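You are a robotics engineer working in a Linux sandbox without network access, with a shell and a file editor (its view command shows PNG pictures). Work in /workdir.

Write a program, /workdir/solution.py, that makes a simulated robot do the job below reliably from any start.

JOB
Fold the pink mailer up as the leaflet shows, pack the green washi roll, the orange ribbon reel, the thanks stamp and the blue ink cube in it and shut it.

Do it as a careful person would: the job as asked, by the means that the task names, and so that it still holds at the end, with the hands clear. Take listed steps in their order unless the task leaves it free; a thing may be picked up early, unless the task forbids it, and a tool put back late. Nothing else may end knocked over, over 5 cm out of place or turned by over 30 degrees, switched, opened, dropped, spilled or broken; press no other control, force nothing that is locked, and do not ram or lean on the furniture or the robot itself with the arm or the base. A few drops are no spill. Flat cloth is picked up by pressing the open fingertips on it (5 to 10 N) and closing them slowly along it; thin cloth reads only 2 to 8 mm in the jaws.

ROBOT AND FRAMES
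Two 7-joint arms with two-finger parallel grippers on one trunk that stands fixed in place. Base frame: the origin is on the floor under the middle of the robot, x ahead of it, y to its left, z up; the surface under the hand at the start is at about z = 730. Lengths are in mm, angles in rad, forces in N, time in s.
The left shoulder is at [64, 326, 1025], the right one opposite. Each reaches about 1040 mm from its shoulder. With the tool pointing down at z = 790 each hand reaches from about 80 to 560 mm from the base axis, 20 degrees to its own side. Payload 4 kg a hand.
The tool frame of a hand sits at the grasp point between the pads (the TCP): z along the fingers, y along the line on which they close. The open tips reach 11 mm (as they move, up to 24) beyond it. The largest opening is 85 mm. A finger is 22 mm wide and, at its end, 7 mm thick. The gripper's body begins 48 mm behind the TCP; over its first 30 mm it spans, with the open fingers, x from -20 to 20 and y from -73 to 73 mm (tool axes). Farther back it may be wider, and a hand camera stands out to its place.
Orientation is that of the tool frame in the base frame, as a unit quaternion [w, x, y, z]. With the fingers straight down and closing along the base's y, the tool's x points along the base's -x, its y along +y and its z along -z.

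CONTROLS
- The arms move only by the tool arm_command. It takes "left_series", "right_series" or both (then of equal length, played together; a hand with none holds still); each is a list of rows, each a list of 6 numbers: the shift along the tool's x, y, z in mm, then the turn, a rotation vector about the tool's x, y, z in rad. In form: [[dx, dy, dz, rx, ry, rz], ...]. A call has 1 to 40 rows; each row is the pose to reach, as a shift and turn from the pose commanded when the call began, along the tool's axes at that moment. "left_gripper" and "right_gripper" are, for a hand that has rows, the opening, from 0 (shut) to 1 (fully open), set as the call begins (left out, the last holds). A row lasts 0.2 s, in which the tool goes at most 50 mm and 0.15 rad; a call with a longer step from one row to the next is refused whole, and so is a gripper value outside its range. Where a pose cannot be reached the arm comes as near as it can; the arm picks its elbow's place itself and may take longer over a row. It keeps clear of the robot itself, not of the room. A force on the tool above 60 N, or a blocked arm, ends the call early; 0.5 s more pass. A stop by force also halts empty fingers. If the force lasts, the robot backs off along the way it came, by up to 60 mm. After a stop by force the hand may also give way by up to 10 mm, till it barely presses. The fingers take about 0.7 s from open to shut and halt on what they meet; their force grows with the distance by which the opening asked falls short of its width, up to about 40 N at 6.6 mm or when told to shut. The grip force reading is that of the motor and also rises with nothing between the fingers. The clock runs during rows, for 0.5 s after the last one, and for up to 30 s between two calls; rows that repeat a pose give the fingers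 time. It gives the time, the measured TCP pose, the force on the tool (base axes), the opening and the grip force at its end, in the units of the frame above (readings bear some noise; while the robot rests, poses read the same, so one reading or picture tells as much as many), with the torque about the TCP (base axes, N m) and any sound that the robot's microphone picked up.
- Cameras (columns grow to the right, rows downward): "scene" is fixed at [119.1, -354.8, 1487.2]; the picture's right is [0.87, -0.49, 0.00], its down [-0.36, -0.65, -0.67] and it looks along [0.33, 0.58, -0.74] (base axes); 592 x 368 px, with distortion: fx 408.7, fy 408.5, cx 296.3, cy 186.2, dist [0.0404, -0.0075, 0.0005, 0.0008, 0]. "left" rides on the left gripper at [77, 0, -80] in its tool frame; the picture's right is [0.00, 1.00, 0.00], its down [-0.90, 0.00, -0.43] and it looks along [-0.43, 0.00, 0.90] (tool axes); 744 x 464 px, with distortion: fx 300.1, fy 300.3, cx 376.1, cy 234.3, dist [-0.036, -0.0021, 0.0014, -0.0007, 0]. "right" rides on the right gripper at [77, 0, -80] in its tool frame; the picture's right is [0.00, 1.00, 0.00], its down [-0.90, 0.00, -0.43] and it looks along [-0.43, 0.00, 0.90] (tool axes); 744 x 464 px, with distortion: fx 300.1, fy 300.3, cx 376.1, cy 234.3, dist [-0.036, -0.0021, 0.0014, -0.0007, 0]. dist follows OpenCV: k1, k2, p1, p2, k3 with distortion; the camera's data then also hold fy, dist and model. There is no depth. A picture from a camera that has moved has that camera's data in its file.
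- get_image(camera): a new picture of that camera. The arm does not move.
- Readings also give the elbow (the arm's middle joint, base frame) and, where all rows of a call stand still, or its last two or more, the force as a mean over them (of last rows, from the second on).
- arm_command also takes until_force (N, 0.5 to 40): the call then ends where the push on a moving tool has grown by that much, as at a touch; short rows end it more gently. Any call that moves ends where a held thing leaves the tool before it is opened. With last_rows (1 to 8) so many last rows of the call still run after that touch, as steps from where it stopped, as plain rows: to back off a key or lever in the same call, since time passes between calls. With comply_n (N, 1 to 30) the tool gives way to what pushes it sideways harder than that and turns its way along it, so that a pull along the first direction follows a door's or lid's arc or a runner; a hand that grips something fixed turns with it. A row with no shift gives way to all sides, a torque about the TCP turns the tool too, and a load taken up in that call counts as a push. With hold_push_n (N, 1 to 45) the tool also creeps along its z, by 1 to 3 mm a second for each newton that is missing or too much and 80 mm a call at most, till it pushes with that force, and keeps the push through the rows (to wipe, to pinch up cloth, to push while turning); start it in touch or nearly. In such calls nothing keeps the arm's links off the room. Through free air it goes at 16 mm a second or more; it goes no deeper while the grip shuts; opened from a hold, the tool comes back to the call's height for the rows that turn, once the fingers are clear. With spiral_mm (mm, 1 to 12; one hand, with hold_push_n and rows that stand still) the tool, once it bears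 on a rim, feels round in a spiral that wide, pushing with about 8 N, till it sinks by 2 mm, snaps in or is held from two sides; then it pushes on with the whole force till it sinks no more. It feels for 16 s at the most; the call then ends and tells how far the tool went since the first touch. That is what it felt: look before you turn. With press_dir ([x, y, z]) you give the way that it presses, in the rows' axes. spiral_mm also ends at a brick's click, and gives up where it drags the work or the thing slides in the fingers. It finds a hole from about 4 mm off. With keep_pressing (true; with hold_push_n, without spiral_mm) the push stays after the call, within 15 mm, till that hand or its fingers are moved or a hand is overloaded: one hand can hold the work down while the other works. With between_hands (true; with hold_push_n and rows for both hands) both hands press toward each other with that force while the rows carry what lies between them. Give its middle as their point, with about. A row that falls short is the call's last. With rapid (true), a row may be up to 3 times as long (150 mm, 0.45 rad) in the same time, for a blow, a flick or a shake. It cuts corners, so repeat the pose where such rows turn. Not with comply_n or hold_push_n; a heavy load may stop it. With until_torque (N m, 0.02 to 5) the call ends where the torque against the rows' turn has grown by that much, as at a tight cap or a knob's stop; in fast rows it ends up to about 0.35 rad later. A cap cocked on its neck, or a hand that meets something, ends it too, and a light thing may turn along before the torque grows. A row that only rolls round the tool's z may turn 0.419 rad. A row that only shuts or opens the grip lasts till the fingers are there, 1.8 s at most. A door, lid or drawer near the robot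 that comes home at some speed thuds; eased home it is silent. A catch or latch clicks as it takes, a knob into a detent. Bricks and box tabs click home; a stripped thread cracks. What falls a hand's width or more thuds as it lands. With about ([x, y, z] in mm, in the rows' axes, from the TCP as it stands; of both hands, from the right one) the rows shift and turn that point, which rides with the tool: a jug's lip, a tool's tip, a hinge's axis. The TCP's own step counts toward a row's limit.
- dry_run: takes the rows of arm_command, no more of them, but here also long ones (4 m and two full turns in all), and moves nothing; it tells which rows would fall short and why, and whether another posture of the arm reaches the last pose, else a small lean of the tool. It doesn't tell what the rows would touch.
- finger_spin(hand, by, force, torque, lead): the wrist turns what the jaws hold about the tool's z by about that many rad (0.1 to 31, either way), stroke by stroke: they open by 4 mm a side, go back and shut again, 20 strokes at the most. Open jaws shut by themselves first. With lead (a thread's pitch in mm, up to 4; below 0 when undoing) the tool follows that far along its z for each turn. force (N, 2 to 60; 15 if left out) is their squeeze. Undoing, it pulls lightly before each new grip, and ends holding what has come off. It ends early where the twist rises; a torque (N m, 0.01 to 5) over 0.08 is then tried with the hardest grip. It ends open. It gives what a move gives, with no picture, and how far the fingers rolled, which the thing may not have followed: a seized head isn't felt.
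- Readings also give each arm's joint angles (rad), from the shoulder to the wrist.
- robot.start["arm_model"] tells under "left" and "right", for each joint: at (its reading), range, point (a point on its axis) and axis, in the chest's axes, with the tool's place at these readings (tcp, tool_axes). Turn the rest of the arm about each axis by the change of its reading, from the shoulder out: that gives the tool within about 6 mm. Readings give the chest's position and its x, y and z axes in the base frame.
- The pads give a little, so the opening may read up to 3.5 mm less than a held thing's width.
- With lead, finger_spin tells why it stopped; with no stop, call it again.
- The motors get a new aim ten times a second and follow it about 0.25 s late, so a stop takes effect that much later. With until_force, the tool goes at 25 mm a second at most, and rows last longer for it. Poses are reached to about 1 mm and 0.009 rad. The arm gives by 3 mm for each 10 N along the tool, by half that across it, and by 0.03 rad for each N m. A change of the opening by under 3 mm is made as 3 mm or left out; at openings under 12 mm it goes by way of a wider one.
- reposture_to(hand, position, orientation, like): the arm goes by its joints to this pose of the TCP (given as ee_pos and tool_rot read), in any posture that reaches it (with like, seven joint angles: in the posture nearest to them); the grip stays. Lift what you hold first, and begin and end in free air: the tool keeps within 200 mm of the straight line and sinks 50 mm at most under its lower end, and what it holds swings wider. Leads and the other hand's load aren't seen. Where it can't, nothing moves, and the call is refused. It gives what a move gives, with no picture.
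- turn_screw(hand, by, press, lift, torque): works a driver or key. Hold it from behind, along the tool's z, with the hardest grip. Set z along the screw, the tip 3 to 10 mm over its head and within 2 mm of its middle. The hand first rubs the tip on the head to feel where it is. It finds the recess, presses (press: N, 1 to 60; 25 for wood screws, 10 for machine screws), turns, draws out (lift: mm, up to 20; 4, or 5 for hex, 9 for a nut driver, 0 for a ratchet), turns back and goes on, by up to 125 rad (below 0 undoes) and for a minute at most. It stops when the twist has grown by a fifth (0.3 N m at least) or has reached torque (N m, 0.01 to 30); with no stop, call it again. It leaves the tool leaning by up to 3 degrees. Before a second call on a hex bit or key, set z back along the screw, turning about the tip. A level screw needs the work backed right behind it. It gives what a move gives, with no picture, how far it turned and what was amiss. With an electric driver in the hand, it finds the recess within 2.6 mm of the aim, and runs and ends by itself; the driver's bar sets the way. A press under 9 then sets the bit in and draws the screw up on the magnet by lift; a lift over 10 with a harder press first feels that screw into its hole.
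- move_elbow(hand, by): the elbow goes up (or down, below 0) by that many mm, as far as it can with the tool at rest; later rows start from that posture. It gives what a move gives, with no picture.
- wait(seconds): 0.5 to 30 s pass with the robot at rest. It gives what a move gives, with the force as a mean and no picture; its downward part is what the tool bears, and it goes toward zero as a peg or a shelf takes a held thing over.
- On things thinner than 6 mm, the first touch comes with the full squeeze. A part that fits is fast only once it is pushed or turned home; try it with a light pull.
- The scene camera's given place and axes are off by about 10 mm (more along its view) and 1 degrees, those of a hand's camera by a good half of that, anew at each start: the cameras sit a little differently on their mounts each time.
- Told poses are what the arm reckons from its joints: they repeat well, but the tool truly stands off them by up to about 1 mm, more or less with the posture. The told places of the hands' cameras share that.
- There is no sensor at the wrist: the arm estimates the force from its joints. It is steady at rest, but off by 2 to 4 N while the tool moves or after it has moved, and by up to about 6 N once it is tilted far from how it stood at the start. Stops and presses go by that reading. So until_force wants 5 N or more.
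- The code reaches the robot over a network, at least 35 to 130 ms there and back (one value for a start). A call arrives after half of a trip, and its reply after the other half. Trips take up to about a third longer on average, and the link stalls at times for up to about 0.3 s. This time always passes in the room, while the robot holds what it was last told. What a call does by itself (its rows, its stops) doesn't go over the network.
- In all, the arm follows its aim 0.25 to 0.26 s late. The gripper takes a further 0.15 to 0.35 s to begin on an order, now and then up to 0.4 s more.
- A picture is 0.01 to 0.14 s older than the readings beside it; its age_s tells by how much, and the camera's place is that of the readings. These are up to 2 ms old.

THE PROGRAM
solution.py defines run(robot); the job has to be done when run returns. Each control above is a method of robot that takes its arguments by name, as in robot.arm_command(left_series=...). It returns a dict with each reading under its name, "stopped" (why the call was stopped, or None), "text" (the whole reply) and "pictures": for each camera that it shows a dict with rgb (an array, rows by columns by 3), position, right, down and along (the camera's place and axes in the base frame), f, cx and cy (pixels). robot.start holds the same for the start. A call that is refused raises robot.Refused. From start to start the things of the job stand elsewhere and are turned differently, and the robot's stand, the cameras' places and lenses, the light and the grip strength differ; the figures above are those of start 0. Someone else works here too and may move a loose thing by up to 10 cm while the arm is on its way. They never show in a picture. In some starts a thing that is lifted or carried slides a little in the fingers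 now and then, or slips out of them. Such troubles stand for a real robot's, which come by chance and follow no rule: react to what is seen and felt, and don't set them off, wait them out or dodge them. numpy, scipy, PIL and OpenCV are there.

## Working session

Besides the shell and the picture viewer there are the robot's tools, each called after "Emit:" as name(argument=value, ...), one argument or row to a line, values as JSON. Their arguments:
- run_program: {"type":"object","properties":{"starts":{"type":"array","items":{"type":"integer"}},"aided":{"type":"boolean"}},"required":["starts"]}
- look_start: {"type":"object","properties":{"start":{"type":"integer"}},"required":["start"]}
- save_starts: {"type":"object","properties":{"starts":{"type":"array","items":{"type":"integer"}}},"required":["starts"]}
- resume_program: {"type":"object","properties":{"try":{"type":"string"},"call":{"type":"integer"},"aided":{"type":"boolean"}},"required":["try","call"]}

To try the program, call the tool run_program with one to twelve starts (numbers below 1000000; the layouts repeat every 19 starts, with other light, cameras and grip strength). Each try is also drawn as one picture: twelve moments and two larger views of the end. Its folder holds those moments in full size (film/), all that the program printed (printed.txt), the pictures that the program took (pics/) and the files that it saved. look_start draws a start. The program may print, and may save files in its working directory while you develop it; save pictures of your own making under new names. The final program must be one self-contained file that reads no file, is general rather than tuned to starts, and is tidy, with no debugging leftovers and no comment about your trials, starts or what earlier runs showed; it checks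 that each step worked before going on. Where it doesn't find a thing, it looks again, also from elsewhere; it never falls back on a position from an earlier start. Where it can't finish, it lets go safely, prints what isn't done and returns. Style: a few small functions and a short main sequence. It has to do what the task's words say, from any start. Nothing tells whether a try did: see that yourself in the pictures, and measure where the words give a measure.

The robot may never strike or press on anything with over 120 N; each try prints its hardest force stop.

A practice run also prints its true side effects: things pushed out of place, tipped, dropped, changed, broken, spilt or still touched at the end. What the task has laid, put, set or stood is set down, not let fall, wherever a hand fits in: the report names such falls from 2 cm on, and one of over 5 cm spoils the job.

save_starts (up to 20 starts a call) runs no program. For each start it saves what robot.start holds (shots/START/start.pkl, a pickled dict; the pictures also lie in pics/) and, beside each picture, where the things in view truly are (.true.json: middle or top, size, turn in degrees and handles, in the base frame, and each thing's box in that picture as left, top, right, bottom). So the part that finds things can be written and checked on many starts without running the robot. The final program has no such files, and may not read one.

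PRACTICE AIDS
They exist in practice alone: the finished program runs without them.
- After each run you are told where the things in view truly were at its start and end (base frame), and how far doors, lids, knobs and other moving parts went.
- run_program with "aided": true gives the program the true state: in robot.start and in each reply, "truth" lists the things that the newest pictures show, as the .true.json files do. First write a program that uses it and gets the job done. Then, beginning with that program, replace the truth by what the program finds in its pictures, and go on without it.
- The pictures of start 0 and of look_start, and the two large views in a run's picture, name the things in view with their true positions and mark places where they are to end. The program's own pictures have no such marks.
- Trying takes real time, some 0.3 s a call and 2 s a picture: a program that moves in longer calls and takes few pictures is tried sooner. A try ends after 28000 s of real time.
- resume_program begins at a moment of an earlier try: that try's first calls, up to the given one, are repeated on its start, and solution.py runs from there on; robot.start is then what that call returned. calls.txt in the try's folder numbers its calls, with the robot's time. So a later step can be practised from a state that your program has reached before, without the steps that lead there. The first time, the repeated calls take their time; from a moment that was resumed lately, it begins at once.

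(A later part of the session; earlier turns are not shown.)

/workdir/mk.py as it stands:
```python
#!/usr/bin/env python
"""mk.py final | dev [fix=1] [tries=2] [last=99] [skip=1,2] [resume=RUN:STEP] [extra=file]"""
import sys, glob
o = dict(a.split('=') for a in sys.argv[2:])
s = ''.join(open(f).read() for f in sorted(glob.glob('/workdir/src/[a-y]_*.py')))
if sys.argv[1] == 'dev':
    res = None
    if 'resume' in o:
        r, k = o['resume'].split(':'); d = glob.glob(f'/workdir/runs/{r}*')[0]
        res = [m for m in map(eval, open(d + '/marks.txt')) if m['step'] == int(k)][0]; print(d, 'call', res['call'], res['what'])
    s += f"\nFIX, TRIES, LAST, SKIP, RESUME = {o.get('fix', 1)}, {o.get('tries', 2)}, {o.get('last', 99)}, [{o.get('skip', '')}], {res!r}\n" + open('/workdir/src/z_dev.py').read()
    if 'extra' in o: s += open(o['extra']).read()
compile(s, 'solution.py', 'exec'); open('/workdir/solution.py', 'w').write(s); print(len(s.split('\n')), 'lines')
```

View /workdir/runs/073_start504/film.png

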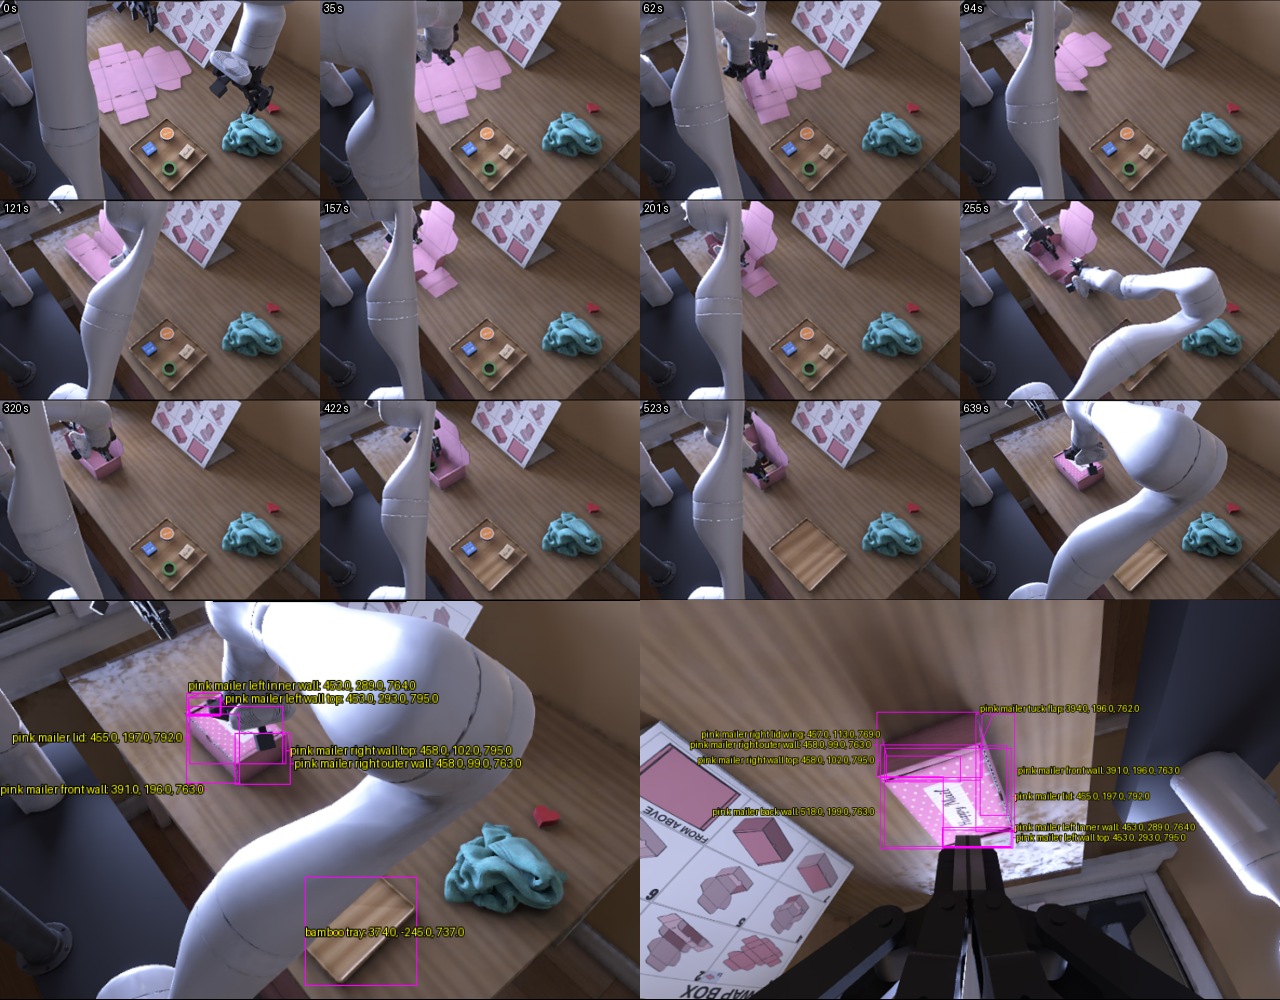

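```bash
cd /workdir && (cat tmp/x_drop.py; echo "PLAN = (1, 1, 0.22)") > tmp/x_drop2.py && ./mk.py dev fix=0 tries=4 extra=tmp/x_drop2.py resume=072_start504:16
```

```text
/workdir/runs/072_start504 call 212 pack the things
1280 lines
```

Emit:
resume_program(
  try="072_start504",
  call=212,
  aided=true,
)

```text
start 504: the program ran to its end; ended at 651 s after 142 calls; force stops 0; side effects: swap ribbon was dropped, not set down; orange ribbon reel was let fall 7 cm into its place; picture: runs/074_start504/film.png
truly, at the start (base frame, mm): pink mailer middle [436.0, 158.0, 731.0], turned -109.0 degrees; green washi roll middle [335.0, -298.0, 743.0], turned -175.0 degrees; pink mailer inside top [440.0, 157.0, 733.0], turned -109.0 degrees; orange ribbon reel middle [412.0, -191.0, 743.0], turned -15.0 degrees; thanks stamp middle [421.0, -291.0, 743.0], turned 11.0 degrees; blue ink cube middle [327.0, -198.0, 743.0], turned -1.0 degrees; pink mailer back wall middle [527.0, 127.0, 731.0], turned to -0.0 degrees (shut 90.0, open 0.0); pink mailer lid middle [615.0, 96.0, 731.0], turned to -0.0 degrees (shut 90.0, open 0.0); pink mailer right back ear middle [485.0, 10.0, 731.0], turned to 0.0 degrees (shut 90.0, open 0.0); pink mailer right lid wing middle [580.0, -9.0, 731.0], turned to 0.0 degrees (shut 90.0, open 0.0); pink mailer right outer wall middle [394.0, 35.0, 731.0], turned to 0.0 degrees (shut 90.0, open 0.0); pink mailer left back ear middle [566.0, 244.0, 731.0], turned to 0.0 degrees (shut 90.0, open 0.0); pink mailer left lid wing middle [653.0, 200.0, 731.0], turned to 0.0 degrees (shut 90.0, open 0.0); pink mailer tuck flap middle [701.0, 66.0, 731.0], turned to -0.0 degrees (shut 90.0, open 0.0); pink mailer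 right wall top middle [382.0, 2.0, 731.0], turned to 0.0 degrees (shut 90.0, open 0.0); teal t-shirt middle [638.0, -399.0, 763.0], its own corners (two of the hem, then the upper outer ends) [[559.0, -347.0, 732.0], [734.0, -326.0, 735.0], [705.0, -395.0, 731.0], [617.0, -403.0, 731.0]], the middle of its top edge [702.0, -416.0, 732.0], 18% lying open
truly, at the end (base frame, mm): pink mailer middle [455.0, 198.0, 731.0], turned -89.0 degrees; green washi roll middle [429.0, 250.0, 742.0], turned -173.0 degrees; orange ribbon reel middle [423.0, 134.0, 742.0], turned -6.0 degrees; pink mailer left wall top middle [453.0, 293.0, 795.0], turned to 89.8 degrees (shut 90.0, open 0.0); pink mailer left lid wing middle [450.0, 283.0, 780.0], turned to 94.2 degrees (shut 90.0, open 0.0); pink mailer left outer wall middle [453.0, 296.0, 763.0], turned to 89.6 degrees (shut 90.0, open 0.0); pink mailer right wall top middle [457.0, 102.0, 795.0], turned to 88.5 degrees (shut 90.0, open 0.0); pink mailer lid middle [456.0, 198.0, 803.0], turned to 81.6 degrees (shut 90.0, open 0.0); pink mailer right lid wing middle [454.0, 113.0, 780.0], turned to 96.0 degrees (shut 90.0, open 0.0); pink mailer right outer wall middle [457.0, 99.0, 763.0], turned to 89.6 degrees (shut 90.0, open 0.0); pink mailer tuck flap middle [394.0, 196.0, 783.0], turned to 96.9 degrees (shut 90.0, open 0.0); pink mailer front wall middle [391.0, 196.0, 763.0], turned to 89.8 degrees (shut 90.0, open 0.0); pink mailer back wall middle [519.0, 199.0, 763.0], turned to 90.9 degrees (shut 90.0, open 0.0); bamboo tray middle [374.0, -245.0, 737.0], turned 5.0 degrees
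truly, parts that move: pink mailer back wall turns from 90 (shut) to 0 (open) degrees: -0 at the start, -0 to 91.2 on the way, 90.9 at the end; pink mailer lid turns from 90 (shut) to 0 (open) degrees: -0 at the start, -1 to 81.8 on the way, 81.6 at the end; pink mailer right back ear turns from 90 (shut) to 0 (open) degrees: 0 at the start, 0 to 0 on the way, 0 at the end; pink mailer right lid wing turns from 90 (shut) to 0 (open) degrees: 0 at the start, 0 to 172 on the way, 96 at the end; pink mailer right outer wall turns from 90 (shut) to 0 (open) degrees: 0 at the start, 0 to 90.4 on the way, 89.6 at the end; pink mailer left back ear turns from 90 (shut) to 0 (open) degrees: 0 at the start, 0 to 89.6 on the way, 89.6 at the end; pink mailer left lid wing turns from 90 (shut) to 0 (open) degrees: 0 at the start, 0 to 172 on the way, 94.2 at the end; pink mailer tuck flap turns from 90 (shut) to 0 (open) degrees: -0 at the start, -0 to 120.1 on the way, 96.9 at the end
21 press the lid shut: 4 tries
GAVE UP press the lid shut
```

```bash
cd /workdir && sed -n '/^STEP 16/,/^STEP 17/p' runs/074_start504/log.txt | grep -A2 -E "^(DROP)" | cut -c1-150;  grep -E "^(PACK |LEFT|FAILED|BLOCKED|END|GAVE)" runs/074_start504/log.txt
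```

```text
DROP
  238 t436 r(-32,-57,89;180) e(0,0,1) F(-0,-0,0) w56 | box(0,-0,1) y-0 reel(-33,-59,12;-8,t0) 
  239 t438 r(-32,-57,88;180) e(0,0,0) F(-0,-1,0) w43 | box(0,-0,1) y-0 
PACK green washi roll (-27, 49)
LEFT ['orange ribbon reel', 'thanks stamp', 'blue ink cube'] 429
PACK orange ribbon reel (31, 24)
LEFT ['thanks stamp', 'blue ink cube'] 891
PACK thanks stamp (31, -34)
LEFT ['blue ink cube'] 1331
PACK blue ink cube (16, np.float64(15.0))
LEFT [] 1760
FAILED press the lid shut
FAILED press the lid shut
FAILED press the lid shut
FAILED press the lid shut
GAVE UP press the lid shut
```

```bash
cd /workdir && ./mk.py final && cp solution.py tmp/final075.py && rm -rf tmp/src075 && cp -r src tmp/src075 && diff tmp/final070.py solution.py | grep -c '^[<>]'; python -m pyflakes solution.py 2>&1 | head; grep -n -i -E "truth|LOG\(|open\(|pickle|start [0-9]" solution.py; awk 'length>150' solution.py | wc -l; sed -n '/^def pack(/,/^# ----/p' solution.py
```

```text
1135 lines
97
python3.13: No module named pyflakes
185:        redder, bluer = np.log((red + 12) / (green + 12)), np.log((blue + 12) / (green + 12))
332:    mark, hue = np.log(rgb + 12) @ thing.colour, np.log(rgb + 12) @ thing.hue
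950:    hue = np.log((rgb[..., ::2] + 12) / (rgb[..., 1:2] + 12))
0
def pack(job, thing):
    """Carries a thing low over the table to the box, lifts it over the wall and sets it down.

    One that slips out over the box is packed, too, if it is seen to cover more of the floor.
    """
    hand, box, (u, v) = job.right, job.box, free_spot(job, thing)
    pitch = 18 if u > 0 else 0
    gate = box((-35, -165, 46), 180, pitch=pitch)
    if not pick_up(job, thing, pitch):
        return
    hand.go(raised(hand.aim, 46), gate)
    if not has_hold(hand, thing):
        hand.let_go()
        return
    hand.go(raised(gate, 80), raised(gate, 88), box((-30, v - thing.offset, 88), 180, pitch=pitch))
    if has_hold(hand, thing):
        hand.lower(box((u, v - thing.offset, 9), 180, width=thing.grip, pitch=pitch))
    set_down = has_hold(hand, thing)
    hand.let_go()
    before, job.covered = job.covered, look_inside(job)
    if set_down or len(job.covered) > len(before) + 125:
        job.unpacked.remove(thing)
    hand.go(raised(gate, 130))


def pack_all(job):
    """Packs the things in their order. One that cannot be had in two tries waits until the others have made room."""
    for thing, _ in product(THINGS, range(2)):
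        if thing in job.unpacked:
            pack(job, thing)
    return not job.unpacked


# ---------------------------------------------------------------- shutting the lid
```

Emit:
run_program(
  starts=[1010,1011,1012,1013,1014,1015,1016,1017,1018,1019],
)

```text
start 1010: the program ran to its end; ended at 609 s after 341 calls; force stops 0; side effects: none; picture: runs/075_start1010/film.png
truly, at the start (base frame, mm): pink mailer middle [415.0, 192.0, 731.0], turned -75.0 degrees; green washi roll middle [344.0, -119.0, 743.0], turned 104.0 degrees; pink mailer inside top [419.0, 193.0, 733.0], turned -75.0 degrees; orange ribbon reel middle [461.0, -179.0, 743.0], turned -96.0 degrees; thanks stamp middle [364.0, -202.0, 743.0], turned -70.0 degrees; blue ink cube middle [441.0, -95.0, 743.0], turned -82.0 degrees; bamboo tray middle [402.0, -149.0, 737.0], turned -76.0 degrees; pink mailer back wall middle [507.0, 218.0, 731.0], turned to -0.0 degrees (shut 90.0, open 0.0); pink mailer right back ear middle [539.0, 98.0, 731.0], turned to 0.0 degrees (shut 90.0, open 0.0); pink mailer lid middle [598.0, 243.0, 731.0], turned to -0.0 degrees (shut 90.0, open 0.0); teal t-shirt middle [638.0, -350.0, 763.0], its own corners (two of the hem, then the upper outer ends) [[559.0, -297.0, 732.0], [734.0, -277.0, 735.0], [705.0, -345.0, 731.0], [616.0, -353.0, 731.0]], the middle of its top edge [702.0, -367.0, 732.0], 18% lying open; pink mailer right lid wing middle [628.0, 136.0, 731.0], turned to 0.0 degrees (shut 90.0, open 0.0); pink mailer right outer wall middle [450.0, 67.0, 731.0], turned to 0.0 degrees (shut 90.0, open 0.0); pink mailer right inner wall middle [468.0, 0.0, 731.0], turned to 0.0 degrees (shut 90.0, open 0.0); pink mailer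 right wall top middle [459.0, 33.0, 731.0], turned to 0.0 degrees (shut 90.0, open 0.0); pink mailer left back ear middle [473.0, 337.0, 731.0], turned to 0.0 degrees (shut 90.0, open 0.0)
truly, at the end (base frame, mm): pink mailer left wall top middle [452.0, 299.0, 794.0], turned to 90.6 degrees (shut 90.0, open 0.0); pink mailer left outer wall middle [452.0, 302.0, 763.0], turned to 89.6 degrees (shut 90.0, open 0.0); pink mailer left lid wing middle [452.0, 289.0, 769.0], turned to 93.7 degrees (shut 90.0, open 0.0); pink mailer left inner wall middle [452.0, 295.0, 763.0], turned to 88.7 degrees (shut 90.0, open 0.0); pink mailer right wall top middle [453.0, 108.0, 795.0], turned to 88.4 degrees (shut 90.0, open 0.0); pink mailer lid middle [453.0, 203.0, 792.0], turned to 91.1 degrees (shut 90.0, open 0.0); pink mailer right lid wing middle [453.0, 118.0, 769.0], turned to 93.8 degrees (shut 90.0, open 0.0); pink mailer right outer wall middle [453.0, 105.0, 763.0], turned to 89.6 degrees (shut 90.0, open 0.0); pink mailer right inner wall middle [453.0, 112.0, 764.0], turned to 91.0 degrees (shut 90.0, open 0.0); pink mailer front wall middle [388.0, 203.0, 763.0], turned to 89.3 degrees (shut 90.0, open 0.0); pink mailer tuck flap middle [391.0, 203.0, 762.0], turned to 88.5 degrees (shut 90.0, open 0.0); pink mailer back wall middle [516.0, 204.0, 763.0], turned to 91.0 degrees (shut 90.0, open 0.0); bamboo tray middle [403.0, -149.0, 737.0], turned -76.0 degrees
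truly, parts that move: pink mailer back wall turns from 90 (shut) to 0 (open) degrees: -0 at the start, -0 to 91.2 on the way, 91 at the end; pink mailer right back ear turns from 90 (shut) to 0 (open) degrees: 0 at the start, -1.7 to 137.1 on the way, 89.6 at the end; pink mailer lid turns from 90 (shut) to 0 (open) degrees: -0 at the start, -0.8 to 91.1 on the way, 91.1 at the end; pink mailer right lid wing turns from 90 (shut) to 0 (open) degrees: 0 at the start, 0 to 172 on the way, 93.8 at the end; pink mailer right outer wall turns from 90 (shut) to 0 (open) degrees: 0 at the start, 0 to 90.5 on the way, 89.6 at the end; pink mailer right inner wall turns from 90 (shut) to 0 (open) degrees: 0 at the start, 0 to 144 on the way, 91 at the end; pink mailer right wall top turns from 90 (shut) to 0 (open) degrees: 0 at the start, -0.4 to 94 on the way, 88.4 at the end; pink mailer left back ear turns from 90 (shut) to 0 (open) degrees: 0 at the start, -1.3 to 138.5 on the way, 89.6 at the end
The mailer is folded, packed and shut.

start 1011: the program ran to its end; ended at 640 s after 346 calls; force stops 0; side effects: none; picture: runs/075_start1011/film.png
truly, at the start (base frame, mm): pink mailer middle [439.0, 280.0, 731.0], turned -102.0 degrees; green washi roll middle [504.0, -35.0, 743.0], turned 85.0 degrees; pink mailer inside top [442.0, 279.0, 733.0], turned -102.0 degrees; orange ribbon reel middle [596.0, -130.0, 743.0], turned -115.0 degrees; thanks stamp middle [496.0, -121.0, 743.0], turned -89.0 degrees; blue ink cube middle [604.0, -45.0, 743.0], turned -101.0 degrees; pink mailer back wall middle [532.0, 260.0, 731.0], turned to -0.0 degrees (shut 90.0, open 0.0); pink mailer front wall middle [345.0, 299.0, 731.0], turned to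 0.0 degrees (shut 90.0, open 0.0); pink mailer left outer wall middle [465.0, 407.0, 731.0], turned to 0.0 degrees (shut 90.0, open 0.0); pink mailer left back ear middle [556.0, 382.0, 731.0], turned to 0.0 degrees (shut 90.0, open 0.0); pink mailer right outer wall middle [412.0, 152.0, 731.0], turned to 0.0 degrees (shut 90.0, open 0.0); bamboo tray middle [550.0, -83.0, 737.0], turned -95.0 degrees; pink mailer right back ear middle [506.0, 139.0, 731.0], turned to 0.0 degrees (shut 90.0, open 0.0); pink mailer lid middle [624.0, 241.0, 731.0], turned to -0.0 degrees (shut 90.0, open 0.0); pink mailer left wall top middle [472.0, 441.0, 731.0], turned to 0.0 degrees (shut 90.0, open 0.0); pink mailer left front ear middle [371.0, 420.0, 731.0], turned to -0.0 degrees (shut 90.0, open 0.0)
truly, at the end (base frame, mm): pink mailer left wall top middle [452.0, 297.0, 795.0], turned to 88.1 degrees (shut 90.0, open 0.0); pink mailer left outer wall middle [452.0, 300.0, 763.0], turned to 89.6 degrees (shut 90.0, open 0.0); pink mailer left lid wing middle [453.0, 287.0, 769.0], turned to 94.3 degrees (shut 90.0, open 0.0); pink mailer left inner wall middle [452.0, 293.0, 764.0], turned to 91.2 degrees (shut 90.0, open 0.0); pink mailer right wall top middle [458.0, 107.0, 795.0], turned to 88.6 degrees (shut 90.0, open 0.0); pink mailer lid middle [456.0, 202.0, 792.0], turned to 91.1 degrees (shut 90.0, open 0.0); pink mailer right outer wall middle [458.0, 103.0, 763.0], turned to 89.6 degrees (shut 90.0, open 0.0); pink mailer right lid wing middle [458.0, 118.0, 769.0], turned to 97.5 degrees (shut 90.0, open 0.0); pink mailer right inner wall middle [458.0, 111.0, 764.0], turned to 90.7 degrees (shut 90.0, open 0.0); pink mailer front wall middle [391.0, 200.0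, 763.0], turned to 89.3 degrees (shut 90.0, open 0.0); pink mailer tuck flap middle [394.0, 200.0, 762.0], turned to 88.5 degrees (shut 90.0, open 0.0); pink mailer back wall middle [519.0, 204.0, 763.0], turned to 91.0 degrees (shut 90.0, open 0.0); bamboo tray middle [550.0, -83.0, 737.0], turned -95.0 degrees
truly, parts that move: pink mailer back wall turns from 90 (shut) to 0 (open) degrees: -0 at the start, -0.1 to 91.2 on the way, 91 at the end; pink mailer front wall turns from 90 (shut) to 0 (open) degrees: 0 at the start, 0 to 130.4 on the way, 89.3 at the end; pink mailer left outer wall turns from 90 (shut) to 0 (open) degrees: 0 at the start, 0 to 90.5 on the way, 89.6 at the end; pink mailer left back ear turns from 90 (shut) to 0 (open) degrees: 0 at the start, -1.3 to 135.9 on the way, 89.6 at the end; pink mailer right outer wall turns from 90 (shut) to 0 (open) degrees: 0 at the start, 0 to 90.5 on the way, 89.6 at the end; pink mailer right back ear turns from 90 (shut) to 0 (open) degrees: 0 at the start, -1.3 to 137.9 on the way, 89.6 at the end; pink mailer lid turns from 90 (shut) to 0 (open) degrees: -0 at the start, -1.4 to 91.1 on the way, 91.1 at the end; pink mailer left wall top turns from 90 (shut) to 0 (open) degrees: 0 at the start, 0 to 92.5 on the way, 88.1 at the end
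The mailer is folded, packed and shut.

start 1012: the program ran to its end; ended at 608 s after 338 calls; force stops 0; side effects: none; picture: runs/075_start1012/film.png
truly, at the start (base frame, mm): pink mailer middle [460.0, 176.0, 731.0], turned -98.0 degrees; green washi roll middle [417.0, -289.0, 743.0], turned -179.0 degrees; pink mailer inside top [464.0, 175.0, 733.0], turned -98.0 degrees; orange ribbon reel middle [500.0, -187.0, 743.0], turned -19.0 degrees; thanks stamp middle [503.0, -287.0, 743.0], turned 7.0 degrees; blue ink cube middle [414.0, -189.0, 743.0], turned -5.0 degrees; pink mailer right outer wall middle [443.0, 47.0, 731.0], turned to 0.0 degrees (shut 90.0, open 0.0); pink mailer right wall top middle [439.0, 12.0, 731.0], turned to 0.0 degrees (shut 90.0, open 0.0); pink mailer right front ear middle [351.0, 66.0, 731.0], turned to -0.0 degrees (shut 90.0, open 0.0); pink mailer right back ear middle [538.0, 41.0, 731.0], turned to 0.0 degrees (shut 90.0, open 0.0); bamboo tray middle [458.0, -238.0, 737.0], turned 1.0 degrees; pink mailer right inner wall middle [434.0, -22.0, 731.0], turned to 0.0 degrees (shut 90.0, open 0.0); pink mailer front wall middle [366.0, 188.0, 731.0], turned to 0.0 degrees (shut 90.0, open 0.0); pink mailer back wall middle [555.0, 163.0, 731.0], turned to -0.0 degrees (shut 90.0, open 0.0); pink mailer right lid wing middle [635.0, 41.0, 731.0], turned to 0.0 degrees (shut 90.0, open 0.0); pink mailer lid middle [648.0, 151.0, 731.0], turned to -0.0 degrees (shut 90.0, open 0.0)
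truly, at the end (base frame, mm): pink mailer left wall top middle [450.0, 299.0, 794.0], turned to 90.6 degrees (shut 90.0, open 0.0); pink mailer left outer wall middle [450.0, 302.0, 763.0], turned to 89.6 degrees (shut 90.0, open 0.0); pink mailer left lid wing middle [450.0, 289.0, 769.0], turned to 93.1 degrees (shut 90.0, open 0.0); pink mailer left inner wall middle [450.0, 295.0, 763.0], turned to 88.8 degrees (shut 90.0, open 0.0); pink mailer right wall top middle [451.0, 108.0, 795.0], turned to 88.7 degrees (shut 90.0, open 0.0); pink mailer lid middle [451.0, 204.0, 792.0], turned to 91.2 degrees (shut 90.0, open 0.0); pink mailer right outer wall middle [451.0, 105.0, 763.0], turned to 89.6 degrees (shut 90.0, open 0.0); pink mailer right lid wing middle [451.0, 119.0, 769.0], turned to 95.8 degrees (shut 90.0, open 0.0); pink mailer right inner wall middle [451.0, 112.0, 764.0], turned to 90.7 degrees (shut 90.0, open 0.0); pink mailer front wall middle [386.0, 203.0, 763.0], turned to 89.3 degrees (shut 90.0, open 0.0); pink mailer tuck flap middle [389.0, 203.0, 762.0], turned to 88.4 degrees (shut 90.0, open 0.0); pink mailer back wall middle [514.0, 204.0, 763.0], turned to 91.0 degrees (shut 90.0, open 0.0); bamboo tray middle [458.0, -238.0, 737.0], turned 1.0 degrees
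truly, parts that move: pink mailer right outer wall turns from 90 (shut) to 0 (open) degrees: 0 at the start, -0.1 to 90.5 on the way, 89.6 at the end; pink mailer right wall top turns from 90 (shut) to 0 (open) degrees: 0 at the start, -0.4 to 93.9 on the way, 88.7 at the end; pink mailer right front ear turns from 90 (shut) to 0 (open) degrees: -0 at the start, -0 to 137.7 on the way, 89.6 at the end; pink mailer right back ear turns from 90 (shut) to 0 (open) degrees: 0 at the start, -1.3 to 136.4 on the way, 89.6 at the end; pink mailer right inner wall turns from 90 (shut) to 0 (open) degrees: 0 at the start, 0 to 148.1 on the way, 90.7 at the end; pink mailer front wall turns from 90 (shut) to 0 (open) degrees: 0 at the start, 0 to 130 on the way, 89.3 at the end; pink mailer back wall turns from 90 (shut) to 0 (open) degrees: -0 at the start, -0.1 to 91.2 on the way, 91 at the end; pink mailer right lid wing turns from 90 (shut) to 0 (open) degrees: 0 at the start, 0 to 172 on the way, 95.8 at the end
The mailer is folded, packed and shut.

start 1013: the program ran to its end; ended at 620 s after 348 calls; force stops 0; side effects: none; picture: runs/075_start1013/film.png
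truly, at the start (base frame, mm): pink mailer middle [405.0, 230.0, 731.0], turned -84.0 degrees; green washi roll middle [380.0, -218.0, 743.0], turned -92.0 degrees; pink mailer inside top [409.0, 230.0, 733.0], turned -84.0 degrees; orange ribbon reel middle [283.0, -128.0, 743.0], turned 68.0 degrees; thanks stamp middle [383.0, -132.0, 743.0], turned 94.0 degrees; blue ink cube middle [280.0, -213.0, 743.0], turned 82.0 degrees; teal t-shirt middle [588.0, -249.0, 763.0], its own corners (two of the hem, then the upper outer ends) [[509.0, -197.0, 732.0], [684.0, -176.0, 735.0], [655.0, -245.0, 731.0], [566.0, -253.0, 731.0]], the middle of its top edge [652.0, -266.0, 732.0], 18% lying open; pink mailer back wall middle [500.0, 240.0, 731.0], turned to -0.0 degrees (shut 90.0, open 0.0); bamboo tray middle [331.0, -173.0, 737.0], turned 88.0 degrees; pink mailer right back ear middle [512.0, 117.0, 731.0], turned to 0.0 degrees (shut 90.0, open 0.0); pink mailer lid middle [594.0, 250.0, 731.0], turned to -0.0 degrees (shut 90.0, open 0.0); pink mailer right lid wing middle [607.0, 141.0, 731.0], turned to 0.0 degrees (shut 90.0, open 0.0); pink mailer right outer wall middle [419.0, 101.0, 731.0], turned to 0.0 degrees (shut 90.0, open 0.0); pink mailer left back ear middle [485.0, 363.0, 731.0], turned to 0.0 degrees (shut 90.0, open 0.0); pink mailer left lid wing middle [583.0, 360.0, 731.0], turned to 0.0 degrees (shut 90.0, open 0.0); pink mailer right wall top middle [423.0, 66.0, 731.0], turned to 0.0 degrees (shut 90.0, open 0.0)
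truly, at the end (base frame, mm): pink mailer left wall top middle [446.0, 298.0, 794.0], turned to 91.0 degrees (shut 90.0, open 0.0); pink mailer left outer wall middle [446.0, 301.0, 763.0], turned to 89.6 degrees (shut 90.0, open 0.0); pink mailer left lid wing middle [446.0, 288.0, 769.0], turned to 92.6 degrees (shut 90.0, open 0.0); pink mailer left inner wall middle [446.0, 294.0, 763.0], turned to 88.3 degrees (shut 90.0, open 0.0); pink mailer right wall top middle [448.0, 107.0, 795.0], turned to 87.8 degrees (shut 90.0, open 0.0); pink mailer lid middle [447.0, 202.0, 792.0], turned to 91.0 degrees (shut 90.0, open 0.0); pink mailer right lid wing middle [448.0, 117.0, 769.0], turned to 93.5 degrees (shut 90.0, open 0.0); pink mailer right outer wall middle [448.0, 104.0, 763.0], turned to 89.6 degrees (shut 90.0, open 0.0); pink mailer right inner wall middle [448.0, 111.0, 764.0], turned to 91.6 degrees (shut 90.0, open 0.0); pink mailer front wall middle [382.0, 202.0, 763.0], turned to 89.2 degrees (shut 90.0, open 0.0); pink mailer tuck flap middle [385.0, 202.0, 762.0], turned to 88.6 degrees (shut 90.0, open 0.0); pink mailer back wall middle [510.0, 203.0, 763.0], turned to 91.1 degrees (shut 90.0, open 0.0); bamboo tray middle [332.0, -173.0, 737.0], turned 88.0 degrees; box leaflet middle [806.0, 322.0, 863.0], turned -73.0 degrees; teal t-shirt middle [588.0, -249.0, 763.0], its own corners (two of the hem, then the upper outer ends) [[509.0, -197.0, 732.0], [684.0, -176.0, 735.0], [655.0, -245.0, 731.0], [566.0, -253.0, 731.0]], the middle of its top edge [652.0, -266.0, 732.0], 18% lying open
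truly, parts that move: pink mailer back wall turns from 90 (shut) to 0 (open) degrees: -0 at the start, -0.1 to 91.2 on the way, 91.1 at the end; pink mailer right back ear turns from 90 (shut) to 0 (open) degrees: 0 at the start, -1.4 to 137.3 on the way, 89.6 at the end; pink mailer lid turns from 90 (shut) to 0 (open) degrees: -0 at the start, -0.1 to 91 on the way, 91 at the end; pink mailer right lid wing turns from 90 (shut) to 0 (open) degrees: 0 at the start, 0 to 172 on the way, 93.5 at the end; pink mailer right outer wall turns from 90 (shut) to 0 (open) degrees: 0 at the start, 0 to 90.6 on the way, 89.6 at the end; pink mailer left back ear turns from 90 (shut) to 0 (open) degrees: 0 at the start, -1.4 to 136.5 on the way, 89.6 at the end; pink mailer left lid wing turns from 90 (shut) to 0 (open) degrees: 0 at the start, 0 to 172 on the way, 92.6 at the end; pink mailer right wall top turns from 90 (shut) to 0 (open) degrees: 0 at the start, -0.4 to 93.9 on the way, 87.8 at the end
The mailer is folded, packed and shut.

start 1014: the program ran to its end; ended at 617 s after 336 calls; force stops 0; side effects: none; picture: runs/075_start1014/film.png
truly, at the start (base frame, mm): pink mailer middle [380.0, 278.0, 731.0], turned -79.0 degrees; green washi roll middle [324.0, -184.0, 743.0], turned -159.0 degrees; pink mailer inside top [384.0, 278.0, 733.0], turned -79.0 degrees; orange ribbon reel middle [369.0, -59.0, 743.0], turned 1.0 degrees; thanks stamp middle [405.0, -153.0, 743.0], turned 27.0 degrees; blue ink cube middle [288.0, -90.0, 743.0], turned 15.0 degrees; pink mailer lid middle [566.0, 314.0, 731.0], turned to -0.0 degrees (shut 90.0, open 0.0); pink mailer back wall middle [474.0, 296.0, 731.0], turned to -0.0 degrees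 (shut 90.0, open 0.0); pink mailer tuck flap middle [655.0, 331.0, 731.0], turned to -0.0 degrees (shut 90.0, open 0.0); pink mailer left lid wing middle [546.0, 423.0, 731.0], turned to 0.0 degrees (shut 90.0, open 0.0); pink mailer right lid wing middle [589.0, 206.0, 731.0], turned to 0.0 degrees (shut 90.0, open 0.0); pink mailer left back ear middle [449.0, 417.0, 731.0], turned to 0.0 degrees (shut 90.0, open 0.0); pink mailer right back ear middle [497.0, 174.0, 731.0], turned to 0.0 degrees (shut 90.0, open 0.0); teal t-shirt middle [588.0, -300.0, 763.0], its own corners (two of the hem, then the upper outer ends) [[509.0, -247.0, 732.0], [684.0, -227.0, 735.0], [655.0, -295.0, 731.0], [566.0, -303.0, 731.0]], the middle of its top edge [652.0, -317.0, 732.0], 18% lying open; pink mailer left outer wall middle [355.0, 405.0, 731.0], turned to 0.0 degrees (shut 90.0, open 0.0); pink mailer right outer wall middle [405.0, 150.0, 731.0], turned to 0.0 degrees (shut 90.0, open 0.0)
truly, at the end (base frame, mm): pink mailer middle [447.0, 207.0, 731.0], turned -91.0 degrees; pink mailer left wall top middle [449.0, 302.0, 795.0], turned to 86.5 degrees (shut 90.0, open 0.0); pink mailer left outer wall middle [449.0, 305.0, 763.0], turned to 89.6 degrees (shut 90.0, open 0.0); pink mailer left lid wing middle [448.0, 292.0, 769.0], turned to 94.7 degrees (shut 90.0, open 0.0); pink mailer left inner wall middle [449.0, 298.0, 764.0], turned to 92.9 degrees (shut 90.0, open 0.0); pink mailer right wall top middle [445.0, 111.0, 795.0], turned to 87.8 degrees (shut 90.0, open 0.0); pink mailer lid middle [447.0, 207.0, 792.0], turned to 90.9 degrees (shut 90.0, open 0.0); pink mailer right lid wing middle [445.0, 121.0, 769.0], turned to 94.4 degrees (shut 90.0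, open 0.0); pink mailer right outer wall middle [445.0, 108.0, 763.0], turned to 89.6 degrees (shut 90.0, open 0.0); pink mailer right inner wall middle [445.0, 115.0, 764.0], turned to 91.5 degrees (shut 90.0, open 0.0); pink mailer front wall middle [382.0, 208.0, 763.0], turned to 89.2 degrees (shut 90.0, open 0.0); pink mailer tuck flap middle [385.0, 208.0, 762.0], turned to 88.7 degrees (shut 90.0, open 0.0); pink mailer back wall middle [510.0, 205.0, 763.0], turned to 91.2 degrees (shut 90.0, open 0.0); bamboo tray middle [346.0, -121.0, 737.0], turned 21.0 degrees; teal t-shirt middle [588.0, -300.0, 763.0], its own corners (two of the hem, then the upper outer ends) [[509.0, -247.0, 732.0], [684.0, -227.0, 735.0], [655.0, -295.0, 731.0], [566.0, -303.0, 731.0]], the middle of its top edge [652.0, -317.0, 732.0], 18% lying open
truly, parts that move: pink mailer lid turns from 90 (shut) to 0 (open) degrees: -0 at the start, -1.8 to 90.9 on the way, 90.9 at the end; pink mailer back wall turns from 90 (shut) to 0 (open) degrees: -0 at the start, -0.1 to 91.2 on the way, 91.2 at the end; pink mailer tuck flap turns from 90 (shut) to 0 (open) degrees: -0 at the start, -0 to 126.8 on the way, 88.7 at the end; pink mailer left lid wing turns from 90 (shut) to 0 (open) degrees: 0 at the start, -0.5 to 172 on the way, 94.7 at the end; pink mailer right lid wing turns from 90 (shut) to 0 (open) degrees: 0 at the start, 0 to 172 on the way, 94.4 at the end; pink mailer left back ear turns from 90 (shut) to 0 (open) degrees: 0 at the start, -1.3 to 137.1 on the way, 89.6 at the end; pink mailer right back ear turns from 90 (shut) to 0 (open) degrees: 0 at the start, -1.3 to 137.5 on the way, 89.6 at the end; pink mailer left outer wall turns from 90 (shut) to 0 (open) degrees: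 0 at the start, 0 to 90.5 on the way, 89.6 at the end
The mailer is folded, packed and shut.

start 1015: the program ran to its end; ended at 604 s after 339 calls; force stops 0; side effects: none; picture: runs/075_start1015/film.png
truly, at the start (base frame, mm): pink mailer middle [396.0, 228.0, 731.0], turned -106.0 degrees; green washi roll middle [339.0, -98.0, 743.0], turned 81.0 degrees; pink mailer inside top [400.0, 227.0, 733.0], turned -106.0 degrees; orange ribbon reel middle [424.0, -199.0, 743.0], turned -119.0 degrees; thanks stamp middle [325.0, -182.0, 743.0], turned -93.0 degrees; blue ink cube middle [438.0, -114.0, 743.0], turned -105.0 degrees; bamboo tray middle [382.0, -148.0, 737.0], turned -99.0 degrees; pink mailer left back ear middle [520.0, 322.0, 731.0], turned to 0.0 degrees (shut 90.0, open 0.0); pink mailer back wall middle [488.0, 203.0, 731.0], turned to -0.0 degrees (shut 90.0, open 0.0); pink mailer left outer wall middle [431.0, 354.0, 731.0], turned to 0.0 degrees (shut 90.0, open 0.0); pink mailer left wall top middle [440.0, 387.0, 731.0], turned to 0.0 degrees (shut 90.0, open 0.0); pink mailer left lid wing middle [609.0, 284.0, 731.0], turned to 0.0 degrees (shut 90.0, open 0.0); pink mailer lid middle [578.0, 178.0, 731.0], turned to -0.0 degrees (shut 90.0, open 0.0); pink mailer left inner wall middle [449.0, 420.0, 731.0], turned to 0.0 degrees (shut 90.0, open 0.0); pink mailer left front ear middle [338.0, 373.0, 731.0], turned to -0.0 degrees (shut 90.0, open 0.0); pink mailer front wall middle [304.0, 254.0, 731.0], turned to 0.0 degrees (shut 90.0, open 0.0)
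truly, at the end (base frame, mm): pink mailer left wall top middle [450.0, 297.0, 794.0], turned to 91.0 degrees (shut 90.0, open 0.0); pink mailer left outer wall middle [450.0, 300.0, 763.0], turned to 89.6 degrees (shut 90.0, open 0.0); pink mailer left lid wing middle [451.0, 287.0, 769.0], turned to 94.2 degrees (shut 90.0, open 0.0); pink mailer left inner wall middle [450.0, 293.0, 763.0], turned to 88.3 degrees (shut 90.0, open 0.0); pink mailer right wall top middle [451.0, 107.0, 795.0], turned to 88.5 degrees (shut 90.0, open 0.0); pink mailer lid middle [451.0, 202.0, 792.0], turned to 91.1 degrees (shut 90.0, open 0.0); pink mailer right lid wing middle [451.0, 116.0, 769.0], turned to 94.2 degrees (shut 90.0, open 0.0); pink mailer right outer wall middle [451.0, 103.0, 763.0], turned to 89.6 degrees (shut 90.0, open 0.0); pink mailer right inner wall middle [451.0, 110.0, 764.0], turned to 90.8 degrees (shut 90.0, open 0.0); pink mailer front wall middle [386.0, 202.0, 763.0], turned to 89.2 degrees (shut 90.0, open 0.0); pink mailer tuck flap middle [389.0, 202.0, 762.0], turned to 88.5 degrees (shut 90.0, open 0.0); pink mailer back wall middle [514.0, 202.0, 763.0], turned to 91.0 degrees (shut 90.0, open 0.0); bamboo tray middle [382.0, -148.0, 737.0], turned -99.0 degrees
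truly, parts that move: pink mailer left back ear turns from 90 (shut) to 0 (open) degrees: 0 at the start, -1.3 to 135.7 on the way, 89.6 at the end; pink mailer back wall turns from 90 (shut) to 0 (open) degrees: -0 at the start, -0.1 to 91.2 on the way, 91 at the end; pink mailer left outer wall turns from 90 (shut) to 0 (open) degrees: 0 at the start, 0 to 90.5 on the way, 89.6 at the end; pink mailer left wall top turns from 90 (shut) to 0 (open) degrees: 0 at the start, 0 to 94.9 on the way, 91 at the end; pink mailer left lid wing turns from 90 (shut) to 0 (open) degrees: 0 at the start, 0 to 172 on the way, 94.2 at the end; pink mailer lid turns from 90 (shut) to 0 (open) degrees: -0 at the start, -1 to 91.1 on the way, 91.1 at the end; pink mailer left inner wall turns from 90 (shut) to 0 (open) degrees: 0 at the start, 0 to 141 on the way, 88.3 at the end; pink mailer left front ear turns from 90 (shut) to 0 (open) degrees: -0 at the start, -0 to 139.4 on the way, 89.6 at the end
The mailer is folded, packed and shut.

start 1016: the program ran to its end; ended at 653 s after 343 calls; force stops 0; side effects: none; picture: runs/075_start1016/film.png
truly, at the start (base frame, mm): pink mailer middle [407.0, 60.0, 731.0], turned -109.0 degrees; green washi roll middle [322.0, -369.0, 743.0], turned 170.0 degrees; pink mailer inside top [411.0, 59.0, 733.0], turned -109.0 degrees; orange ribbon reel middle [425.0, -286.0, 743.0], turned -30.0 degrees; thanks stamp middle [407.0, -384.0, 743.0], turned -4.0 degrees; blue ink cube middle [340.0, -271.0, 743.0], turned -16.0 degrees; pink mailer right outer wall middle [364.0, -63.0, 731.0], turned to 0.0 degrees (shut 90.0, open 0.0); pink mailer right wall top middle [353.0, -96.0, 731.0], turned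 to 0.0 degrees (shut 90.0, open 0.0); pink mailer right front ear middle [277.0, -26.0, 731.0], turned to -0.0 degrees (shut 90.0, open 0.0); pink mailer right back ear middle [455.0, -87.0, 731.0], turned to 0.0 degrees (shut 90.0, open 0.0); pink mailer right inner wall middle [342.0, -128.0, 731.0], turned to 0.0 degrees (shut 90.0, open 0.0); teal t-shirt middle [638.0, -449.0, 763.0], its own corners (two of the hem, then the upper outer ends) [[559.0, -397.0, 732.0], [734.0, -376.0, 735.0], [705.0, -445.0, 731.0], [617.0, -453.0, 731.0]], the middle of its top edge [702.0, -466.0, 732.0], 18% lying open; pink mailer front wall middle [317.0, 91.0, 731.0], turned to 0.0 degrees (shut 90.0, open 0.0); pink mailer back wall middle [497.0, 29.0, 731.0], turned to -0.0 degrees (shut 90.0, open 0.0); pink mailer right lid wing middle [551.0, -107.0, 731.0], turned to 0.0 degrees (shut 90.0, open 0.0); pink mailer lid middle [586.0, -2.0, 731.0], turned to -0.0 degrees (shut 90.0, open 0.0)
truly, at the end (base frame, mm): pink mailer left wall top middle [452.0, 294.0, 794.0], turned to 91.0 degrees (shut 90.0, open 0.0); pink mailer left outer wall middle [452.0, 297.0, 763.0], turned to 89.6 degrees (shut 90.0, open 0.0); pink mailer left lid wing middle [451.0, 284.0, 769.0], turned to 93.4 degrees (shut 90.0, open 0.0); pink mailer left inner wall middle [452.0, 290.0, 763.0], turned to 88.4 degrees (shut 90.0, open 0.0); pink mailer right wall top middle [451.0, 103.0, 795.0], turned to 88.6 degrees (shut 90.0, open 0.0); pink mailer lid middle [452.0, 198.0, 792.0], turned to 90.9 degrees (shut 90.0, open 0.0); pink mailer right lid wing middle [451.0, 113.0, 769.0], turned to 94.3 degrees (shut 90.0, open 0.0); pink mailer right outer wall middle [451.0, 100.0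, 763.0], turned to 89.6 degrees (shut 90.0, open 0.0); pink mailer right inner wall middle [451.0, 107.0, 764.0], turned to 90.7 degrees (shut 90.0, open 0.0); pink mailer front wall middle [387.0, 199.0, 763.0], turned to 89.2 degrees (shut 90.0, open 0.0); pink mailer tuck flap middle [390.0, 199.0, 762.0], turned to 88.7 degrees (shut 90.0, open 0.0); pink mailer back wall middle [515.0, 198.0, 763.0], turned to 91.2 degrees (shut 90.0, open 0.0); bamboo tray middle [373.0, -328.0, 737.0], turned -10.0 degrees
truly, parts that move: pink mailer right outer wall turns from 90 (shut) to 0 (open) degrees: 0 at the start, 0 to 90.5 on the way, 89.6 at the end; pink mailer right wall top turns from 90 (shut) to 0 (open) degrees: 0 at the start, -0.6 to 94 on the way, 88.6 at the end; pink mailer right front ear turns from 90 (shut) to 0 (open) degrees: -0 at the start, -0 to 138.4 on the way, 89.6 at the end; pink mailer right back ear turns from 90 (shut) to 0 (open) degrees: 0 at the start, -1.1 to 136 on the way, 89.6 at the end; pink mailer right inner wall turns from 90 (shut) to 0 (open) degrees: 0 at the start, 0 to 143.8 on the way, 90.7 at the end; pink mailer front wall turns from 90 (shut) to 0 (open) degrees: 0 at the start, 0 to 130.5 on the way, 89.2 at the end; pink mailer back wall turns from 90 (shut) to 0 (open) degrees: -0 at the start, -0.1 to 91.2 on the way, 91.2 at the end; pink mailer right lid wing turns from 90 (shut) to 0 (open) degrees: 0 at the start, 0 to 172 on the way, 94.3 at the end
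The mailer is folded, packed and shut.

start 1017: the program ran to its end; ended at 623 s after 345 calls; force stops 0; side effects: none; picture: runs/075_start1017/film.png
truly, at the start (base frame, mm): pink mailer middle [436.0, 158.0, 731.0], turned -109.0 degrees; green washi roll middle [335.0, -298.0, 743.0], turned -175.0 degrees; pink mailer inside top [440.0, 157.0, 733.0], turned -109.0 degrees; orange ribbon reel middle [412.0, -191.0, 743.0], turned -15.0 degrees; thanks stamp middle [421.0, -291.0, 743.0], turned 11.0 degrees; blue ink cube middle [327.0, -198.0, 743.0], turned -1.0 degrees; pink mailer back wall middle [527.0, 127.0, 731.0], turned to -0.0 degrees (shut 90.0, open 0.0); teal t-shirt middle [638.0, -399.0, 763.0], its own corners (two of the hem, then the upper outer ends) [[559.0, -347.0, 732.0], [734.0, -326.0, 735.0], [705.0, -395.0, 731.0], [617.0, -403.0, 731.0]], the middle of its top edge [702.0, -416.0, 732.0], 18% lying open; pink mailer left back ear middle [566.0, 244.0, 731.0], turned to 0.0 degrees (shut 90.0, open 0.0); pink mailer left outer wall middle [479.0, 281.0, 731.0], turned to 0.0 degrees (shut 90.0, open 0.0); pink mailer lid middle [615.0, 96.0, 731.0], turned to -0.0 degrees (shut 90.0, open 0.0); pink mailer left lid wing middle [653.0, 200.0, 731.0], turned to 0.0 degrees (shut 90.0, open 0.0); pink mailer left wall top middle [491.0, 314.0, 731.0], turned to 0.0 degrees (shut 90.0, open 0.0); pink mailer right back ear middle [485.0, 10.0, 731.0], turned to 0.0 degrees (shut 90.0, open 0.0); pink mailer front wall middle [346.0, 189.0, 731.0], turned to 0.0 degrees (shut 90.0, open 0.0); pink mailer left inner wall middle [502.0, 346.0, 731.0], turned to 0.0 degrees (shut 90.0, open 0.0)
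truly, at the end (base frame, mm): pink mailer left wall top middle [451.0, 294.0, 794.0], turned to 91.0 degrees (shut 90.0, open 0.0); pink mailer left outer wall middle [451.0, 297.0, 763.0], turned to 89.6 degrees (shut 90.0, open 0.0); pink mailer left lid wing middle [451.0, 285.0, 769.0], turned to 93.2 degrees (shut 90.0, open 0.0); pink mailer left inner wall middle [451.0, 290.0, 763.0], turned to 88.4 degrees (shut 90.0, open 0.0); pink mailer right wall top middle [456.0, 104.0, 795.0], turned to 86.5 degrees (shut 90.0, open 0.0); pink mailer lid middle [454.0, 199.0, 792.0], turned to 90.9 degrees (shut 90.0, open 0.0); pink mailer right lid wing middle [456.0, 113.0, 769.0], turned to 93.6 degrees (shut 90.0, open 0.0); pink mailer right outer wall middle [456.0, 100.0, 763.0], turned to 89.6 degrees (shut 90.0, open 0.0); pink mailer right inner wall middle [456.0, 108.0, 764.0], turned to 92.8 degrees (shut 90.0, open 0.0); pink mailer front wall middle [389.0, 197.0, 763.0], turned to 89.2 degrees (shut 90.0, open 0.0); pink mailer tuck flap middle [392.0, 197.0, 762.0], turned to 88.7 degrees (shut 90.0, open 0.0); pink mailer back wall middle [517.0, 201.0, 763.0], turned to 91.2 degrees (shut 90.0, open 0.0); bamboo tray middle [374.0, -245.0, 737.0], turned 5.0 degrees
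truly, parts that move: pink mailer back wall turns from 90 (shut) to 0 (open) degrees: -0 at the start, -0.1 to 91.2 on the way, 91.2 at the end; pink mailer left back ear turns from 90 (shut) to 0 (open) degrees: 0 at the start, -1.3 to 137.6 on the way, 89.6 at the end; pink mailer left outer wall turns from 90 (shut) to 0 (open) degrees: 0 at the start, 0 to 90.5 on the way, 89.6 at the end; pink mailer lid turns from 90 (shut) to 0 (open) degrees: -0 at the start, -1.5 to 90.9 on the way, 90.9 at the end; pink mailer left lid wing turns from 90 (shut) to 0 (open) degrees: 0 at the start, -0.2 to 172 on the way, 93.2 at the end; pink mailer left wall top turns from 90 (shut) to 0 (open) degrees: 0 at the start, 0 to 94.8 on the way, 91 at the end; pink mailer right back ear turns from 90 (shut) to 0 (open) degrees: 0 at the start, -1.5 to 136.6 on the way, 89.6 at the end; pink mailer front wall turns from 90 (shut) to 0 (open) degrees: 0 at the start, 0 to 129.4 on the way, 89.2 at the end
The mailer is folded, packed and shut.

start 1018: the program ran to its end; ended at 598 s after 339 calls; force stops 0; side effects: none; picture: runs/075_start1018/film.png
truly, at the start (base frame, mm): pink mailer middle [369.0, 222.0, 731.0], turned -96.0 degrees; green washi roll middle [417.0, -211.0, 743.0], turned -87.0 degrees; pink mailer inside top [373.0, 222.0, 733.0], turned -96.0 degrees; orange ribbon reel middle [313.0, -129.0, 743.0], turned 73.0 degrees; thanks stamp middle [413.0, -125.0, 743.0], turned 99.0 degrees; blue ink cube middle [317.0, -215.0, 743.0], turned 87.0 degrees; teal t-shirt middle [588.0, -350.0, 763.0], its own corners (two of the hem, then the upper outer ends) [[509.0, -297.0, 732.0], [684.0, -277.0, 735.0], [655.0, -345.0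, 731.0], [566.0, -353.0, 731.0]], the middle of its top edge [652.0, -367.0, 732.0], 18% lying open; pink mailer back wall middle [464.0, 212.0, 731.0], turned to -0.0 degrees (shut 90.0, open 0.0); pink mailer lid middle [558.0, 203.0, 731.0], turned to -0.0 degrees (shut 90.0, open 0.0); pink mailer left back ear middle [475.0, 335.0, 731.0], turned to 0.0 degrees (shut 90.0, open 0.0); pink mailer left lid wing middle [570.0, 313.0, 731.0], turned to 0.0 degrees (shut 90.0, open 0.0); bamboo tray middle [365.0, -170.0, 737.0], turned 93.0 degrees; pink mailer right back ear middle [450.0, 90.0, 731.0], turned to 0.0 degrees (shut 90.0, open 0.0); pink mailer right lid wing middle [548.0, 93.0, 731.0], turned to 0.0 degrees (shut 90.0, open 0.0); pink mailer left outer wall middle [382.0, 351.0, 731.0], turned to 0.0 degrees (shut 90.0, open 0.0); pink mailer tuck flap middle [647.0, 194.0, 731.0], turned to -0.0 degrees (shut 90.0, open 0.0)
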